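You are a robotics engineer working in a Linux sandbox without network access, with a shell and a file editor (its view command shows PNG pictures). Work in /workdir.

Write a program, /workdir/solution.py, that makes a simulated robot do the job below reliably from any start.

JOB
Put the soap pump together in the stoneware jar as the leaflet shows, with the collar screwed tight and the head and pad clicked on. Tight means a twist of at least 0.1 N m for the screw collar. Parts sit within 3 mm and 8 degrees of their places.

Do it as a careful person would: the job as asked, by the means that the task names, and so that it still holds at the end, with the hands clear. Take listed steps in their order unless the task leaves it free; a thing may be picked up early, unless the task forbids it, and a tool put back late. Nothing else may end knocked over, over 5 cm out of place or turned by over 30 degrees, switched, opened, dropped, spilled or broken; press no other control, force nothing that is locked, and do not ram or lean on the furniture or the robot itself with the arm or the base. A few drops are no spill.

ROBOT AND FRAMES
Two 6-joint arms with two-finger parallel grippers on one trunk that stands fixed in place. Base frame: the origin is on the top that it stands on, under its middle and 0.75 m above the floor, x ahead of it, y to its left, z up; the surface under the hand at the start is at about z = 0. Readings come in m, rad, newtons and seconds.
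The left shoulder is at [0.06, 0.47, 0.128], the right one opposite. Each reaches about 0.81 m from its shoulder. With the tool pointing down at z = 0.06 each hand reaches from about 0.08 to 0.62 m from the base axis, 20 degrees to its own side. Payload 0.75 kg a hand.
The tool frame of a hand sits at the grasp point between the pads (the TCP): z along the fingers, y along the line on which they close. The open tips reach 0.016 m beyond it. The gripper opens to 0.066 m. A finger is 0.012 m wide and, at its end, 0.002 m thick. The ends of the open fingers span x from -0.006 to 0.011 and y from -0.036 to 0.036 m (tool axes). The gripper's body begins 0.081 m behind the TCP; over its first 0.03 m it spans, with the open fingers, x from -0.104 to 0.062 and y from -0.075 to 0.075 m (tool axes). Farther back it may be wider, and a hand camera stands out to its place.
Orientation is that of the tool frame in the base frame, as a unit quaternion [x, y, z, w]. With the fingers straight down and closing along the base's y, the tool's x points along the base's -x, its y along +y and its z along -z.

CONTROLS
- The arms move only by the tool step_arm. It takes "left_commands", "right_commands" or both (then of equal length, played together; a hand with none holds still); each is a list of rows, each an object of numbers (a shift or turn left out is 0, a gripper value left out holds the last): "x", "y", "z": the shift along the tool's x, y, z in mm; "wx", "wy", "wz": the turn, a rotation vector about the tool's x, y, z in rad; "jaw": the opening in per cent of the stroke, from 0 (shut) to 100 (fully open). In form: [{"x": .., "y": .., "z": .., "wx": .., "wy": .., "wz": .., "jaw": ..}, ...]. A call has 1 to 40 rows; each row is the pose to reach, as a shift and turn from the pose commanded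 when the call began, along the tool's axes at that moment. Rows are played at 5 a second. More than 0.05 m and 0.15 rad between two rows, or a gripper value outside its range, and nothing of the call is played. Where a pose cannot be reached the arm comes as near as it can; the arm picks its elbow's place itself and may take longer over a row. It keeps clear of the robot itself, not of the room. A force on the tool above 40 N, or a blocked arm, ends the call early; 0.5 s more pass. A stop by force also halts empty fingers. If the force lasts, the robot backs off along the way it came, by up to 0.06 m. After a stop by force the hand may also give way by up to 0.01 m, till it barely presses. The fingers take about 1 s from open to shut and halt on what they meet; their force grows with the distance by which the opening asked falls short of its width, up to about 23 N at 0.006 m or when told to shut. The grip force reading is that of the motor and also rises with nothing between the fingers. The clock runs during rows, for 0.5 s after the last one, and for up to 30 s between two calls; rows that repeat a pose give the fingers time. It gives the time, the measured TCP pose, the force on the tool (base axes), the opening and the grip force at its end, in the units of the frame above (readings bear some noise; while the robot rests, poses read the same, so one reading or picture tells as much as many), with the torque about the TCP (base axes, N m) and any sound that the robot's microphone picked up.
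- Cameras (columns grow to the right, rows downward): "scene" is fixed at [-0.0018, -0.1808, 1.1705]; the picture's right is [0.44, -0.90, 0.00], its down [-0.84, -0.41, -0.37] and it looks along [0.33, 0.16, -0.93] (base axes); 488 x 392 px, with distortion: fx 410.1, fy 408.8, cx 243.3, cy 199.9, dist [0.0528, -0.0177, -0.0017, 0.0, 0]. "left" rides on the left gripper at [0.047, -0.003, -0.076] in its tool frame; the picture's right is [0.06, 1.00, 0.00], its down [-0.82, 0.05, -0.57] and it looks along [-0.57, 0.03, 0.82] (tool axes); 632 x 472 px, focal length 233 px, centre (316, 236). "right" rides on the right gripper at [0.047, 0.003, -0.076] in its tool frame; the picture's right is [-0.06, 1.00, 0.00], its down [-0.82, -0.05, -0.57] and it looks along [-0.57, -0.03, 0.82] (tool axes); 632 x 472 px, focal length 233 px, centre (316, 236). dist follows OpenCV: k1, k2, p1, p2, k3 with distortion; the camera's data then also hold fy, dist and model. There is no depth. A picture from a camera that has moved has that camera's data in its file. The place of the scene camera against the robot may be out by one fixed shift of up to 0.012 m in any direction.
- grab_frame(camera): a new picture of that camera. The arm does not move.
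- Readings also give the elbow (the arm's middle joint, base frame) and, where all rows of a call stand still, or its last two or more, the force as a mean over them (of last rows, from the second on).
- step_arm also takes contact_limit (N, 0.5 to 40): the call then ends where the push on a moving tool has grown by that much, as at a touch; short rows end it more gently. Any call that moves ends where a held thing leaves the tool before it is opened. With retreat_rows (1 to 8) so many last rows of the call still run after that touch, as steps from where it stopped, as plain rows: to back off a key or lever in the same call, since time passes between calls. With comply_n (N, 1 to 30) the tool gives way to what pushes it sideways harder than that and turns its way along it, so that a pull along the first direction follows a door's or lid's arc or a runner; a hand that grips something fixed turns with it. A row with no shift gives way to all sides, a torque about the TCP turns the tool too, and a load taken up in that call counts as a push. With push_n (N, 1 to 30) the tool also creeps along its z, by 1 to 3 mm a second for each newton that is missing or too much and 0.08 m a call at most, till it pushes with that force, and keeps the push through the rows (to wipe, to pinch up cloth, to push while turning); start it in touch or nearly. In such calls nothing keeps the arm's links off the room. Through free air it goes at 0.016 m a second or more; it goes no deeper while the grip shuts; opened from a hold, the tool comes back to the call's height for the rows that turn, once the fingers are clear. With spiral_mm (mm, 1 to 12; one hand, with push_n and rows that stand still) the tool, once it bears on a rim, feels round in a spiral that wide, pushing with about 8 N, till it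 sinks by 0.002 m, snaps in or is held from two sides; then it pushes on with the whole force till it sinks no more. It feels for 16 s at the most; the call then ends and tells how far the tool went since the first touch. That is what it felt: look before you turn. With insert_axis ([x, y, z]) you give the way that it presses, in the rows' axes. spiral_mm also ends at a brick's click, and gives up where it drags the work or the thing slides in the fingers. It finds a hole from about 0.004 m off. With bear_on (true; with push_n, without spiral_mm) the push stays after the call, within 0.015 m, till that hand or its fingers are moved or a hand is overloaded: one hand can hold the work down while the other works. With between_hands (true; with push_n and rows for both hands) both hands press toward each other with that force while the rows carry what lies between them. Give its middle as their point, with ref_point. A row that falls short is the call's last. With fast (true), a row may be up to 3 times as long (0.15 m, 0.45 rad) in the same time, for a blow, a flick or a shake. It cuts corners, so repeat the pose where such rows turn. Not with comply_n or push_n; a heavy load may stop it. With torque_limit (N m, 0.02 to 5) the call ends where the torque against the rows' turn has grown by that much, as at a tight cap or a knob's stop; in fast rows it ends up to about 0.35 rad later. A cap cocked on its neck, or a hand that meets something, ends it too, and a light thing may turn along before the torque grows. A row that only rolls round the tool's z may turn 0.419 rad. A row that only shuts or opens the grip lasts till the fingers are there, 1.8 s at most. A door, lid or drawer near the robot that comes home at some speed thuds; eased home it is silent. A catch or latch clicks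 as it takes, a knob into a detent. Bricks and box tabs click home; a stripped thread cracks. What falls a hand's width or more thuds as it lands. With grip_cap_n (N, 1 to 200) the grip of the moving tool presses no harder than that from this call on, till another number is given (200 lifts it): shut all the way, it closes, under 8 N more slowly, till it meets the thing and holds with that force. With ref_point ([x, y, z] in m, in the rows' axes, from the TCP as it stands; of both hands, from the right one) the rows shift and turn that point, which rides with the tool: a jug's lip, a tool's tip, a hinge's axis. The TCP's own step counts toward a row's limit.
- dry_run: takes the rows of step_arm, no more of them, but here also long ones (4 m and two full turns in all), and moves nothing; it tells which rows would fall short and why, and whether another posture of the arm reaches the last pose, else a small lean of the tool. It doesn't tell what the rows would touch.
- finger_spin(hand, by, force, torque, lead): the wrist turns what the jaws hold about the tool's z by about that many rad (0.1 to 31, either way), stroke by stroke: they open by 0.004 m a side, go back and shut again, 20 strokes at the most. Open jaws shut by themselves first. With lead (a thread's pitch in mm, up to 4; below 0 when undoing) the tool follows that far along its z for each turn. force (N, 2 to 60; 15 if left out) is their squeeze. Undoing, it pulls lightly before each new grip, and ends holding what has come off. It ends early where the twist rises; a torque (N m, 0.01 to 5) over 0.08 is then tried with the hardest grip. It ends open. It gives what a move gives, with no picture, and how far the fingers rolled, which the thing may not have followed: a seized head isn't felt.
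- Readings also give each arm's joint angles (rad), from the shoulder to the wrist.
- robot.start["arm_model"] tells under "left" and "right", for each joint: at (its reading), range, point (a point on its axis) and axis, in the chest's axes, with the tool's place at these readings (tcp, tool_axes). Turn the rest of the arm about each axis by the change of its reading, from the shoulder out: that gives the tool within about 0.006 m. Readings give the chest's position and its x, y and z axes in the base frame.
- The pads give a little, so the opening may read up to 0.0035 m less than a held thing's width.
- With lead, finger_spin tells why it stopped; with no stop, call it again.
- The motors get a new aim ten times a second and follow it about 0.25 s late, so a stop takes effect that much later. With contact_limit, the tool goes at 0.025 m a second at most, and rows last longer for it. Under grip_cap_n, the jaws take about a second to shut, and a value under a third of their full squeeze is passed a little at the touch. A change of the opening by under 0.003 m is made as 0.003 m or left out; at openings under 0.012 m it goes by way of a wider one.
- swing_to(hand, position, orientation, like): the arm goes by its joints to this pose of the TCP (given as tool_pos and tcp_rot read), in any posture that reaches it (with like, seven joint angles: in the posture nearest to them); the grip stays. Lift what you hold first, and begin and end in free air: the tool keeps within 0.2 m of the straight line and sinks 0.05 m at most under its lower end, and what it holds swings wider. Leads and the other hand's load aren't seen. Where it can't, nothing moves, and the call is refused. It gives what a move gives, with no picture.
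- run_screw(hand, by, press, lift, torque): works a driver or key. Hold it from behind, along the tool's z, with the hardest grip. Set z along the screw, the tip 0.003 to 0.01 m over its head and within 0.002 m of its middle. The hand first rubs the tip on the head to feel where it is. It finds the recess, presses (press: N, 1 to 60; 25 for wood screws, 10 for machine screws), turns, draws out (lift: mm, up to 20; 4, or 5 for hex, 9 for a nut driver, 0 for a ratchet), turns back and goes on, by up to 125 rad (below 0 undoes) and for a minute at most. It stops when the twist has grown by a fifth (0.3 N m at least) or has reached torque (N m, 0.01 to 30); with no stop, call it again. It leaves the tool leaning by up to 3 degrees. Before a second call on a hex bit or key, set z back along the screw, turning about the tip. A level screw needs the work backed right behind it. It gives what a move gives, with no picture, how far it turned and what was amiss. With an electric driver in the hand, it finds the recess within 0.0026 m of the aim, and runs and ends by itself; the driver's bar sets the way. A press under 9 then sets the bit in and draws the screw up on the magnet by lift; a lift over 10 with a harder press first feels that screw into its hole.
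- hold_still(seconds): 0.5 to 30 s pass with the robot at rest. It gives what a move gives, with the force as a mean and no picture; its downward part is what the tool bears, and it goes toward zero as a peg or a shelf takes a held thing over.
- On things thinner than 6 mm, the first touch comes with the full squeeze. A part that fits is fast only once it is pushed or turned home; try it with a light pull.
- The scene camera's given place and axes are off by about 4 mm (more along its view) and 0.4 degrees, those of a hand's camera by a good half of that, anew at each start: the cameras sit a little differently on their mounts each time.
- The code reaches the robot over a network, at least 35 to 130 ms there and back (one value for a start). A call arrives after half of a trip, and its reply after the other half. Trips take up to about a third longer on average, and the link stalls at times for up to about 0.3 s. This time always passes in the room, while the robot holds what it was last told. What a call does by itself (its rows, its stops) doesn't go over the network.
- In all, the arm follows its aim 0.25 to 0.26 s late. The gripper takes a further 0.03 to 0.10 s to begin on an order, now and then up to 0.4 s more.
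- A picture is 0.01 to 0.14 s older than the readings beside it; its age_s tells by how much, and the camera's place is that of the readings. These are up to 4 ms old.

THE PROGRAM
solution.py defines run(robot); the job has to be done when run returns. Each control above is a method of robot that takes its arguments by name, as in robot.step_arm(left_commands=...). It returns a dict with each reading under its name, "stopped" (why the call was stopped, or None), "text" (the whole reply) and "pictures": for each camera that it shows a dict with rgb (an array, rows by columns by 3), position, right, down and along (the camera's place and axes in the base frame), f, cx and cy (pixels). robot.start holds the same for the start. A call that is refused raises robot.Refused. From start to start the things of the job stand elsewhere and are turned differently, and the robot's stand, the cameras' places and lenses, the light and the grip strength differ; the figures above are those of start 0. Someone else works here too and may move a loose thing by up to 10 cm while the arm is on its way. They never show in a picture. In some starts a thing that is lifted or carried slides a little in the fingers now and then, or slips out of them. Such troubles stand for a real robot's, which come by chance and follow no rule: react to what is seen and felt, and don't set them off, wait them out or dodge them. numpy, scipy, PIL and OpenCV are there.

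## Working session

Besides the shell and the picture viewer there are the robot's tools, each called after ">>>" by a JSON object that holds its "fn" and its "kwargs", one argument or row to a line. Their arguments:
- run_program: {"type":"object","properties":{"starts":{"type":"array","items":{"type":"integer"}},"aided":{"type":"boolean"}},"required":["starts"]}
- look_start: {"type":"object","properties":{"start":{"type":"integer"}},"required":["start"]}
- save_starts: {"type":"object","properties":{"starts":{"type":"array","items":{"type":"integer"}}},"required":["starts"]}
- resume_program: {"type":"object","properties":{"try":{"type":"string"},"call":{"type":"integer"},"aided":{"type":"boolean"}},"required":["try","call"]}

Start 0 reads:
time: 0.0
left_tool_pos: [0.2785, 0.3581, 0.3573]
left_tcp_rot: [0.001, 1.0, 0.003, -0.006]
left_contact_force: [-0.8, -0.2, -0.2]
left_ft_torque: [0.01, 0.01, 0.01]
left_finger_gap: 0.066
left_grasp_force: 0.1
left_joint angles: [0.473, -0.276, 0.0, 1.421, 0.0, 2.014, 0.471]
left_elbow: [0.038, 0.481, 0.4331]
right_tool_pos: [0.3005, -0.4702, 0.3242]
right_tcp_rot: [0.003, 1.0, 0.0, -0.008]
right_contact_force: [0.2, -0.9, 0.2]
right_ft_torque: [-0.03, 0.0, -0.01]
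right_finger_gap: 0.066
right_grasp_force: 0.0
right_joint angles: [0.0, -0.333, 0.0, 1.588, 0.0, 1.902, 0.005]
right_elbow: [0.0179, -0.47, 0.4309]
chest position: [0.0, -0.0, 0.1279]
chest axes: [[1.0, 0.0, 0.0], [0.0, 1.0, 0.0], [0.0, 0.0, 1.0]]
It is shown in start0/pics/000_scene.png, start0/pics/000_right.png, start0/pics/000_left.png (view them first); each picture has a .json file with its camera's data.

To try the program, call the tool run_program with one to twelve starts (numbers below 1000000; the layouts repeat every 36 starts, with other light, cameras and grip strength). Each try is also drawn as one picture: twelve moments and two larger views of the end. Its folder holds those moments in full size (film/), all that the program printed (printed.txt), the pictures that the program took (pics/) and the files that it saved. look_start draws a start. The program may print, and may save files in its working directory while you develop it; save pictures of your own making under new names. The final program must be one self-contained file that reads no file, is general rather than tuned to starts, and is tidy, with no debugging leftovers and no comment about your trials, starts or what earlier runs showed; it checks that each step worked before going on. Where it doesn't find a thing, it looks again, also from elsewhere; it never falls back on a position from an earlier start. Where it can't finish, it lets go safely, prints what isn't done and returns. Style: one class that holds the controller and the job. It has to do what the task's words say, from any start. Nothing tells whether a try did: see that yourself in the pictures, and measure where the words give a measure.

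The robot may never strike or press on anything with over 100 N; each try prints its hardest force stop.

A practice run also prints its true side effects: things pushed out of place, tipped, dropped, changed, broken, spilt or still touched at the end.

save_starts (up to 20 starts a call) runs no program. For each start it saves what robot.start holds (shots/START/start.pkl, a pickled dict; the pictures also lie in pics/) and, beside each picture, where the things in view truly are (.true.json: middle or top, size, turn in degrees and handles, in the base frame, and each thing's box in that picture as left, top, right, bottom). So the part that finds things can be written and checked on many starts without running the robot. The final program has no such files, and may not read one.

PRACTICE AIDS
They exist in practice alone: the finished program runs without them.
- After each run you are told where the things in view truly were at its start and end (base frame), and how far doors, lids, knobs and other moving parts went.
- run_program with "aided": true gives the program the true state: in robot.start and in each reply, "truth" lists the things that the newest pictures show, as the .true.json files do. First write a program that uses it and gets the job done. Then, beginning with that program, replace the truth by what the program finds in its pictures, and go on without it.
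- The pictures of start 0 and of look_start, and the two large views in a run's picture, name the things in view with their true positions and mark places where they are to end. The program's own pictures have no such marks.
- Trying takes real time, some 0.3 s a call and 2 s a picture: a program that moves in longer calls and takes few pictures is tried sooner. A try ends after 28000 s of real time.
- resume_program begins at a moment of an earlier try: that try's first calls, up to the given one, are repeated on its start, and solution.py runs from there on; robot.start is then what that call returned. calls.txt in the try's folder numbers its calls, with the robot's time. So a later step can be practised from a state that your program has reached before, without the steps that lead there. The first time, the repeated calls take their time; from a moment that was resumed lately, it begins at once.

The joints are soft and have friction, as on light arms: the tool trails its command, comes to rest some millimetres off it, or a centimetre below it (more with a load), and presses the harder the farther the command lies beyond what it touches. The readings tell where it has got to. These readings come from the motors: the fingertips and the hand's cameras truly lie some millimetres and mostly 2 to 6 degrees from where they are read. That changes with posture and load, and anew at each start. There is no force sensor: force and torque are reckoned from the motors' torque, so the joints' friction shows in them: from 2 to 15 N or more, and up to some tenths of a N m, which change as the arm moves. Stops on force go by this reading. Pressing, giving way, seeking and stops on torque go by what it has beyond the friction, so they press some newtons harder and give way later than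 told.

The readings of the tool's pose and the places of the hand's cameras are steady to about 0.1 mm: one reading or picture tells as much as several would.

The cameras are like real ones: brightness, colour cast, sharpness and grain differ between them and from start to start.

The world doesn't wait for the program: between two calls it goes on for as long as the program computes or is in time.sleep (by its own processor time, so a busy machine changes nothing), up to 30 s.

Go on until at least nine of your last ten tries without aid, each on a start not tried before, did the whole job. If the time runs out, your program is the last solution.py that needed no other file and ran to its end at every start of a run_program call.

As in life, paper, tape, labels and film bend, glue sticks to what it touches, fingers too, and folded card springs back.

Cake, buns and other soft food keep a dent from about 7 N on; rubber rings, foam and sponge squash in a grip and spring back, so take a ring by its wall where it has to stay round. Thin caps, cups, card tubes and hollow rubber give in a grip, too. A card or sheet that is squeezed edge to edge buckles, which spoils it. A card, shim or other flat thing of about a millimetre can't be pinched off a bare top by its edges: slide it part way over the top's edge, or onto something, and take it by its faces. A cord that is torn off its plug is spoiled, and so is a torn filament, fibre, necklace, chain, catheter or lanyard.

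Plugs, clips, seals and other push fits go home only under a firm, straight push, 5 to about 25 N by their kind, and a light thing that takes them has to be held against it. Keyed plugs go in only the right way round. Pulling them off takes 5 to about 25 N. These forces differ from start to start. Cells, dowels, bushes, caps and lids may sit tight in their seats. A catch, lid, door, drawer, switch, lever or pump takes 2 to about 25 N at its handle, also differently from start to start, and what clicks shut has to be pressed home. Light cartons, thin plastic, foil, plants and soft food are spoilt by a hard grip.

```bash
cd /workdir; ls -laR . | head -50; cat start0/pics/*.json; nproc; free -g; python3 -c "import cv2, scipy, numpy; print(cv2.__version__, scipy.__version__, numpy.__version__)"; pip list 2>/dev/null
```

```text
.:
total 16
drwxr-xr-x  4 agent agent 4096 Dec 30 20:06 .
drwxr-xr-x 22 root  root  4096 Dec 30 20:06 ..
drwxr-xr-x  2 agent agent 4096 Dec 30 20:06 pics
drwxr-xr-x  3 agent agent 4096 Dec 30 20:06 start0

./pics:
total 8
drwxr-xr-x 2 agent agent 4096 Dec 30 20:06 .
drwxr-xr-x 4 agent agent 4096 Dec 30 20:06 ..

./start0:
total 12
drwxr-xr-x 3 agent agent 4096 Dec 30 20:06 .
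drwxr-xr-x 4 agent agent 4096 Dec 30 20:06 ..
drwxr-xr-x 2 agent agent 4096 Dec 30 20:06 pics

./start0/pics:
total 1044
drwxr-xr-x 2 agent agent   4096 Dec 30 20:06 .
drwxr-xr-x 3 agent agent   4096 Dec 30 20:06 ..
-rw-r--r-- 1 agent agent    196 Jan  1  1970 000_left.json
-rw-r--r-- 1 agent agent 361545 Jan  1  1970 000_left.png
-rw-r--r-- 1 agent agent    201 Jan  1  1970 000_right.json
-rw-r--r-- 1 agent agent 361682 Jan  1  1970 000_right.png
-rw-r--r-- 1 agent agent    275 Jan  1  1970 000_scene.json
-rw-r--r-- 1 agent agent 319072 Jan  1  1970 000_scene.png
{"position": [0.232, 0.3552, 0.4338], "right": [-0.058, 0.9983, 0.0071], "down": [0.8245, 0.0439, 0.5641], "along": [0.5628, 0.0385, -0.8256], "f": 233.3, "cx": 316.0, "cy": 236.0, "age_s": 0.045}{"position": [0.2546, -0.4661, 0.4004], "right": [0.0651, 0.9978, -0.0013], "down": [0.8259, -0.0531, 0.5614], "along": [0.5601, -0.0376, -0.8275], "f": 233.3, "cx": 316.0, "cy": 236.0, "age_s": 0.047}{"position": [-0.0018, -0.1808, 1.1705], "right": [0.4414, -0.8973, 0.0], "down": [-0.8351, -0.4108, -0.3659], "along": [0.3284, 0.1615, -0.9306], "f": 410.1, "cx": 243.3, "cy": 199.9, "fy": 408.8, "dist": [0.0528, -0.0177, -0.0017, 0.0, 0], "model": "radial", "age_s": 0.07}2
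               total        used        free      shared  buff/cache   available
Mem:               3           0           3           0           0           3
Swap:              0           0           0
4.12.0 1.16.1 2.3.5
```

View /workdir/start0/pics/000_scene.png

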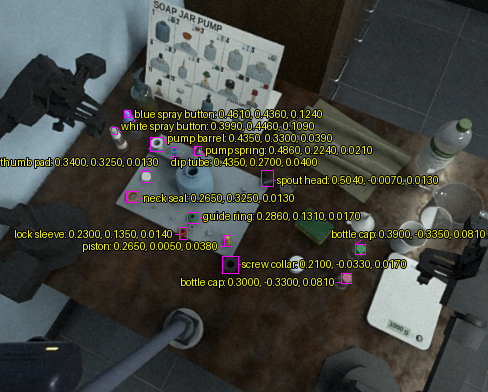

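View /workdir/start0/pics/000_right.png

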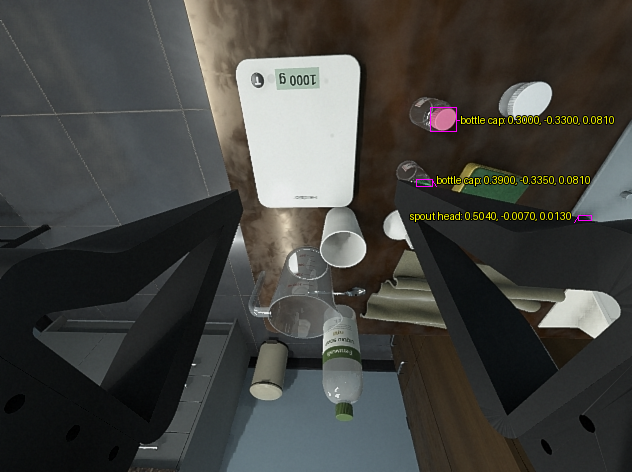

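View /workdir/start0/pics/000_left.png

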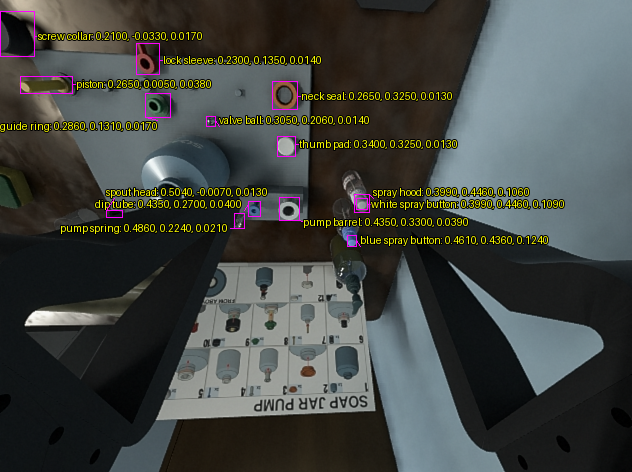

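>>> {"fn": "save_starts", "kwargs": {
  "starts": [0,1,2,3,4,5,6,7,8,9,10,11,12,13,14,15,16,17,18,19]
}}

```text
shots/0: start.pkl, pics/000_scene.true.json, pics/000_right.true.json, pics/000_left.true.json
shots/1: start.pkl, pics/000_scene.true.json, pics/000_right.true.json, pics/000_left.true.json
shots/2: start.pkl, pics/000_scene.true.json, pics/000_right.true.json, pics/000_left.true.json
shots/3: start.pkl, pics/000_scene.true.json, pics/000_right.true.json, pics/000_left.true.json
shots/4: start.pkl, pics/000_scene.true.json, pics/000_right.true.json, pics/000_left.true.json
shots/5: start.pkl, pics/000_scene.true.json, pics/000_right.true.json, pics/000_left.true.json
shots/6: start.pkl, pics/000_scene.true.json, pics/000_right.true.json, pics/000_left.true.json
shots/7: start.pkl, pics/000_scene.true.json, pics/000_right.true.json, pics/000_left.true.json
shots/8: start.pkl, pics/000_scene.true.json, pics/000_right.true.json, pics/000_left.true.json
shots/9: start.pkl, pics/000_scene.true.json, pics/000_right.true.json, pics/000_left.true.json
shots/10: start.pkl, pics/000_scene.true.json, pics/000_right.true.json, pics/000_left.true.json
shots/11: start.pkl, pics/000_scene.true.json, pics/000_right.true.json, pics/000_left.true.json
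shots/12: start.pkl, pics/000_scene.true.json, pics/000_right.true.json, pics/000_left.true.json
shots/13: start.pkl, pics/000_scene.true.json, pics/000_right.true.json, pics/000_left.true.json
shots/14: start.pkl, pics/000_scene.true.json, pics/000_right.true.json, pics/000_left.true.json
shots/15: start.pkl, pics/000_scene.true.json, pics/000_right.true.json, pics/000_left.true.json
shots/16: start.pkl, pics/000_scene.true.json, pics/000_right.true.json, pics/000_left.true.json
shots/17: start.pkl, pics/000_scene.true.json, pics/000_right.true.json, pics/000_left.true.json
shots/18: start.pkl, pics/000_scene.true.json, pics/000_right.true.json, pics/000_left.true.json
shots/19: start.pkl, pics/000_scene.true.json, pics/000_right.true.json, pics/000_left.true.json
```

>>> {"fn": "look_start", "kwargs": {
  "start": 1
}}

```text
time: 0.0
left_tool_pos: [0.3429, 0.4444, 0.3084]
left_tcp_rot: [0.0, 1.0, 0.002, -0.009]
left_contact_force: [-0.6, 0.2, -0.2]
left_ft_torque: [0.06, 0.06, 0.0]
left_finger_gap: 0.0659
left_grasp_force: 0.1
left_joint angles: [0.091, -0.206, 0.0, 1.527, -0.002, 1.838, 0.089]
left_elbow: [0.057, 0.4699, 0.4339]
right_tool_pos: [0.3005, -0.4698, 0.324]
right_tcp_rot: [-0.003, 1.0, 0.0, -0.009]
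right_contact_force: [0.0, -0.1, -0.9]
right_ft_torque: [0.02, -0.04, 0.01]
right_finger_gap: 0.0659
right_grasp_force: 0.0
right_joint angles: [0.002, -0.332, 0.0, 1.588, 0.0, 1.902, -0.005]
right_elbow: [0.0191, -0.4699, 0.4311]
chest position: [0.0001, -0.0001, 0.128]
chest axes: [[1.0, 0.0, 0.0], [0.0, 1.0, 0.0], [0.0, 0.0, 1.0]]
pictures: runs/002_start1/pics/000_scene.png, runs/002_start1/pics/000_right.png, runs/002_start1/pics/000_left.png
```

```bash
cd /workdir; ls shots/0 shots/0/pics; cat shots/0/pics/000_scene.true.json; echo; python3 -c "
import pickle
d=pickle.load(open('shots/0/start.pkl','rb'))
for k,v in d.items():
    if k=='pictures':
        for c,p in v.items(): print(c,{a:(b.shape if a=='rgb' else b) for a,b in p.items()})
    else: print(k,':',v)
"
```

```text
shots/0:
pics
start.pkl

shots/0/pics:
000_left.json
000_left.png
000_left.true.json
000_right.json
000_right.png
000_right.true.json
000_scene.json
000_scene.png
000_scene.true.json
{"time_s": 0.0, "things": [{"name": "neck seal", "centre": [0.265, 0.325, 0.013], "size": [0.037, 0.037, 0.012], "yaw": -90.0, "tilt": 0, "foot_top_z": [0.007, 0.019], "box": [126, 191, 139, 202]}, {"name": "pump barrel", "centre": [0.435, 0.33, 0.039], "size": [0.036, 0.036, 0.064], "yaw": -90.0, "tilt": 0, "foot_top_z": [0.007, 0.071], "box": [150, 137, 163, 151]}, {"name": "dip tube", "centre": [0.435, 0.27, 0.04], "size": [0.019, 0.019, 0.066], "yaw": -90.0, "tilt": 0, "foot_top_z": [0.007, 0.073], "box": [171, 147, 177, 156]}, {"name": "valve ball", "centre": [0.305, 0.206, 0.014], "size": [0.014, 0.014, 0.014], "yaw": 45.0, "tilt": 0, "foot_top_z": [0.007, 0.021]}, {"name": "pump spring", "centre": [0.486, 0.224, 0.021], "size": [0.019, 0.019, 0.028], "yaw": 169.0, "tilt": 0, "foot_top_z": [0.007, 0.035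], "box": [194, 146, 201, 155]}, {"name": "piston", "centre": [0.265, 0.005, 0.038], "size": [0.02, 0.02, 0.062], "yaw": -90.0, "tilt": 0, "foot_top_z": [0.007, 0.069], "box": [224, 235, 231, 246]}, {"name": "guide ring", "centre": [0.286, 0.131, 0.017], "size": [0.032, 0.032, 0.019], "yaw": -117.0, "tilt": 0, "foot_top_z": [0.007, 0.026], "box": [187, 212, 199, 223]}, {"name": "lock sleeve", "centre": [0.23, 0.135, 0.014], "size": [0.022, 0.033, 0.014], "yaw": -88.0, "tilt": 0, "foot_top_z": [0.007, 0.021], "box": [179, 227, 187, 239]}, {"name": "screw collar", "centre": [0.21, -0.033, 0.017], "size": [0.045, 0.045, 0.027], "yaw": -24.0, "tilt": 10, "foot_top_z": [-0.001, 0.036], "box": [222, 256, 238, 273]}, {"name": "spout head", "centre": [0.504, -0.007, 0.013], "size": [0.024, 0.062, 0.033], "yaw": 45.0, "tilt": 90, "foot_top_z": [-0.008, 0.034], "box": [261, 170, 273, 186]}, {"name": "thumb pad", "centre": [0.34, 0.325, 0.013], "size": [0.03, 0.03, 0.011], "yaw": -90.0, "tilt": 0, "foot_top_z": [0.007, 0.018], "box": [141, 171, 151, 182]}, {"name": "bottle cap", "centre": [0.3, -0.33, 0.081], "size": [0.024, 0.024, 0.016], "yaw": -85.0, "tilt": 0, "foot_top_z": [0.073, 0.089], "box": [341, 273, 351, 283]}, {"name": "white spray button", "centre": [0.399, 0.446, 0.109], "handles": [[0.399, 0.446, 0.114]], "moves": "slides", "axis": [0.0, 0.0, -1.0], "now": -0.0, "shut_open": [0.0, 0.005], "box": [111, 127, 117, 134]}, {"name": "spray hood", "centre": [0.399, 0.446, 0.106], "size": [0.021, 0.021, 0.024], "yaw": -25.0, "tilt": 0, "foot_top_z": [0.094, 0.118]}, {"name": "bottle cap", "centre": [0.39, -0.335, 0.081], "size": [0.024, 0.024, 0.016], "yaw": -95.0, "tilt": 0, "foot_top_z": [0.073, 0.089], "box": [355, 244, 365, 254]}, {"name": "blue spray button", "centre":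 [0.461, 0.436, 0.124], "handles": [[0.461, 0.436, 0.129]], "moves": "slides", "axis": [0.0, 0.0, -1.0], "now": -0.0, "shut_open": [0.0, 0.005], "box": [124, 110, 130, 117]}]}
stopped : None
text : time: 0.0
left_tool_pos: [0.2785, 0.3581, 0.3573]
left_tcp_rot: [0.001, 1.0, 0.003, -0.006]
left_contact_force: [-0.8, -0.2, -0.2]
left_ft_torque: [0.01, 0.01, 0.01]
left_finger_gap: 0.066
left_grasp_force: 0.1
left_joint angles: [0.473, -0.276, 0.0, 1.421, 0.0, 2.014, 0.471]
left_elbow: [0.038, 0.481, 0.4331]
right_tool_pos: [0.3005, -0.4702, 0.3242]
right_tcp_rot: [0.003, 1.0, 0.0, -0.008]
right_contact_force: [0.2, -0.9, 0.2]
right_ft_torque: [-0.03, 0.0, -0.01]
right_finger_gap: 0.066
right_grasp_force: 0.0
right_joint angles: [0.0, -0.333, 0.0, 1.588, 0.0, 1.902, 0.005]
right_elbow: [0.0179, -0.47, 0.4309]
chest position: [0.0, -0.0, 0.1279]
chest axes: [[1.0, 0.0, 0.0], [0.0, 1.0, 0.0], [0.0, 0.0, 1.0]]
time : 0.0
left_tool_pos : [0.2785, 0.3581, 0.3573]
left_tcp_rot : [0.001, 1.0, 0.003, -0.006]
left_contact_force : [-0.8, -0.2, -0.2]
left_ft_torque : [0.01, 0.01, 0.01]
left_finger_gap : 0.066
left_grasp_force : 0.1
left_joint angles : [0.473, -0.276, 0.0, 1.421, 0.0, 2.014, 0.471]
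left_elbow : [0.038, 0.481, 0.4331]
right_tool_pos : [0.3005, -0.4702, 0.3242]
right_tcp_rot : [0.003, 1.0, 0.0, -0.008]
right_contact_force : [0.2, -0.9, 0.2]
right_ft_torque : [-0.03, 0.0, -0.01]
right_finger_gap : 0.066
right_grasp_force : 0.0
right_joint angles : [0.0, -0.333, 0.0, 1.588, 0.0, 1.902, 0.005]
right_elbow : [0.0179, -0.47, 0.4309]
chest position : [0.0, -0.0, 0.1279]
chest axes : [[1.0, 0.0, 0.0], [0.0, 1.0, 0.0], [0.0, 0.0, 1.0]]
scene {'position': array([-0.0018, -0.1808,  1.1705]), 'right': array([ 0.4414, -0.8973,  0.    ]), 'down': array([-0.8351, -0.4108, -0.3659]), 'along': array([ 0.3284,  0.1615, -0.9306]), 'f': 410.1, 'cx': 243.3, 'cy': 199.9, 'fy': 408.8, 'dist': array([ 0.0528, -0.0177, -0.0017,  0.    ,  0.    ]), 'model': 'radial', 'age_s': 0.07, 'rgb': (392, 488, 3)}
right {'position': array([ 0.2546, -0.4661,  0.4004]), 'right': array([ 0.0651,  0.9978, -0.0013]), 'down': array([ 0.8259, -0.0531,  0.5614]), 'along': array([ 0.5601, -0.0376, -0.8275]), 'f': 233.3, 'cx': 316.0, 'cy': 236.0, 'age_s': 0.047, 'rgb': (472, 632, 3)}
left {'position': array([0.232 , 0.3552, 0.4338]), 'right': array([-0.058 ,  0.9983,  0.0071]), 'down': array([0.8245, 0.0439, 0.5641]), 'along': array([ 0.5628,  0.0385, -0.8256]), 'f': 233.3, 'cx': 316.0, 'cy': 236.0, 'age_s': 0.045, 'rgb': (472, 632, 3)}
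arm_model : {'left': {'at': [0.47333, -0.27663, 0.00017, 1.42035, -0.00035, 2.01341, 0.47054], 'range': [[-3.05433, 3.05433], [-1.81514, 1.22173], [0.0, 0.0], [0.03491, 3.10669], [-3.05433, 3.05433], [-1.8326, 2.19911], [-3.05433, 3.05433]], 'point': [[0.06, 0.47, -0.048], [0.06, 0.47, 0.0], [0.06, 0.47, 0.0], [0.0381, 0.4812, 0.3049], [0.2001, 0.3983, 0.3877], [0.2811, 0.3568, 0.4292], [0.2797, 0.3575, 0.3244]], 'axis': [[0.0, 0.0, -1.0], [0.4558, 0.8901, 0.0], [0.0, 0.0, 0.0], [0.4558, 0.8901, 0.0], [-0.8101, 0.4149, -0.4142], [0.4557, 0.8901, 0.0003], [0.0137, -0.0074, 0.9999]], 'slides': [False, False, False, False, False, False, False], 'tcp': [0.2785, 0.3582, 0.2294], 'tool_axes': [[-0.9999, 0.0017, 0.0129], [0.0018, 1.0, 0.0073], [-0.0129, 0.0074, -0.9999]]}, 'right': {'at': [-0.0007, -0.33266, 0.0, 1.58912, 0.00052, 1.90206, 0.00454], 'range': [[-3.05433, 3.05433], [-1.81514, 1.22173], [0.0, 0.0], [0.03491, 3.10669], [-3.05433, 3.05433], [-1.8326, 2.19911], [-3.05433, 3.05433]], 'point': [[0.06, -0.47, -0.048], [0.06, -0.47, 0.0], [0.06, -0.47, 0.0], [0.0183, -0.47, 0.303], [0.2085, -0.4701, 0.3649], [0.3036, -0.4702, 0.3958], [0.3018, -0.4701, 0.2911]], 'axis': [[0.0, 0.0, 1.0], [0.0007, 1.0, 0.0], [0.0, 0.0, 0.0], [0.0007, 1.0, 0.0], [0.951, -0.0006, 0.3093], [0.0005, 1.0, 0.0005], [-0.0168, 0.0005, -0.9999]], 'slides': [False, False, False, False, False, False, False], 'tcp': [0.3003, -0.4701, 0.1961], 'tool_axes': [[-0.9999, 0.0058, 0.016], [0.0058, 1.0, 0.0004], [-0.016, 0.0005, -0.9999]]}}
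```

View /workdir/runs/002_start1/pics/000_scene.png

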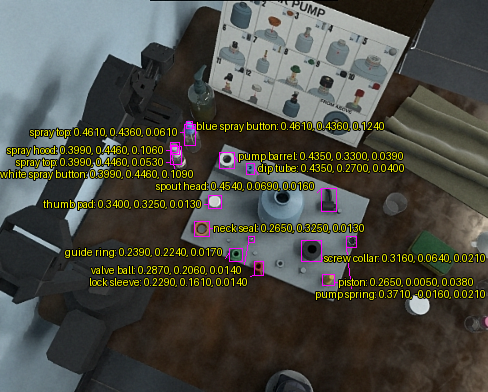

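>>> {"fn": "save_starts", "kwargs": {
  "starts": [20,21,22,23,24,25,26,27,28,29,30,31,32,33,34,35,36,37,38,39]
}}

```text
shots/20: start.pkl, pics/000_scene.true.json, pics/000_right.true.json, pics/000_left.true.json
shots/21: start.pkl, pics/000_scene.true.json, pics/000_right.true.json, pics/000_left.true.json
shots/22: start.pkl, pics/000_scene.true.json, pics/000_right.true.json, pics/000_left.true.json
shots/23: start.pkl, pics/000_scene.true.json, pics/000_right.true.json, pics/000_left.true.json
shots/24: start.pkl, pics/000_scene.true.json, pics/000_right.true.json, pics/000_left.true.json
shots/25: start.pkl, pics/000_scene.true.json, pics/000_right.true.json, pics/000_left.true.json
shots/26: start.pkl, pics/000_scene.true.json, pics/000_right.true.json, pics/000_left.true.json
shots/27: start.pkl, pics/000_scene.true.json, pics/000_right.true.json, pics/000_left.true.json
shots/28: start.pkl, pics/000_scene.true.json, pics/000_right.true.json, pics/000_left.true.json
shots/29: start.pkl, pics/000_scene.true.json, pics/000_right.true.json, pics/000_left.true.json
shots/30: start.pkl, pics/000_scene.true.json, pics/000_right.true.json, pics/000_left.true.json
shots/31: start.pkl, pics/000_scene.true.json, pics/000_right.true.json, pics/000_left.true.json
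shots/32: start.pkl, pics/000_scene.true.json, pics/000_right.true.json, pics/000_left.true.json
shots/33: start.pkl, pics/000_scene.true.json, pics/000_right.true.json, pics/000_left.true.json
shots/34: start.pkl, pics/000_scene.true.json, pics/000_right.true.json, pics/000_left.true.json
shots/35: start.pkl, pics/000_scene.true.json, pics/000_right.true.json, pics/000_left.true.json
shots/36: start.pkl, pics/000_scene.true.json, pics/000_right.true.json, pics/000_left.true.json
shots/37: start.pkl, pics/000_scene.true.json, pics/000_right.true.json, pics/000_left.true.json
shots/38: start.pkl, pics/000_scene.true.json, pics/000_right.true.json, pics/000_left.true.json
shots/39: start.pkl, pics/000_scene.true.json, pics/000_right.true.json, pics/000_left.true.json
```

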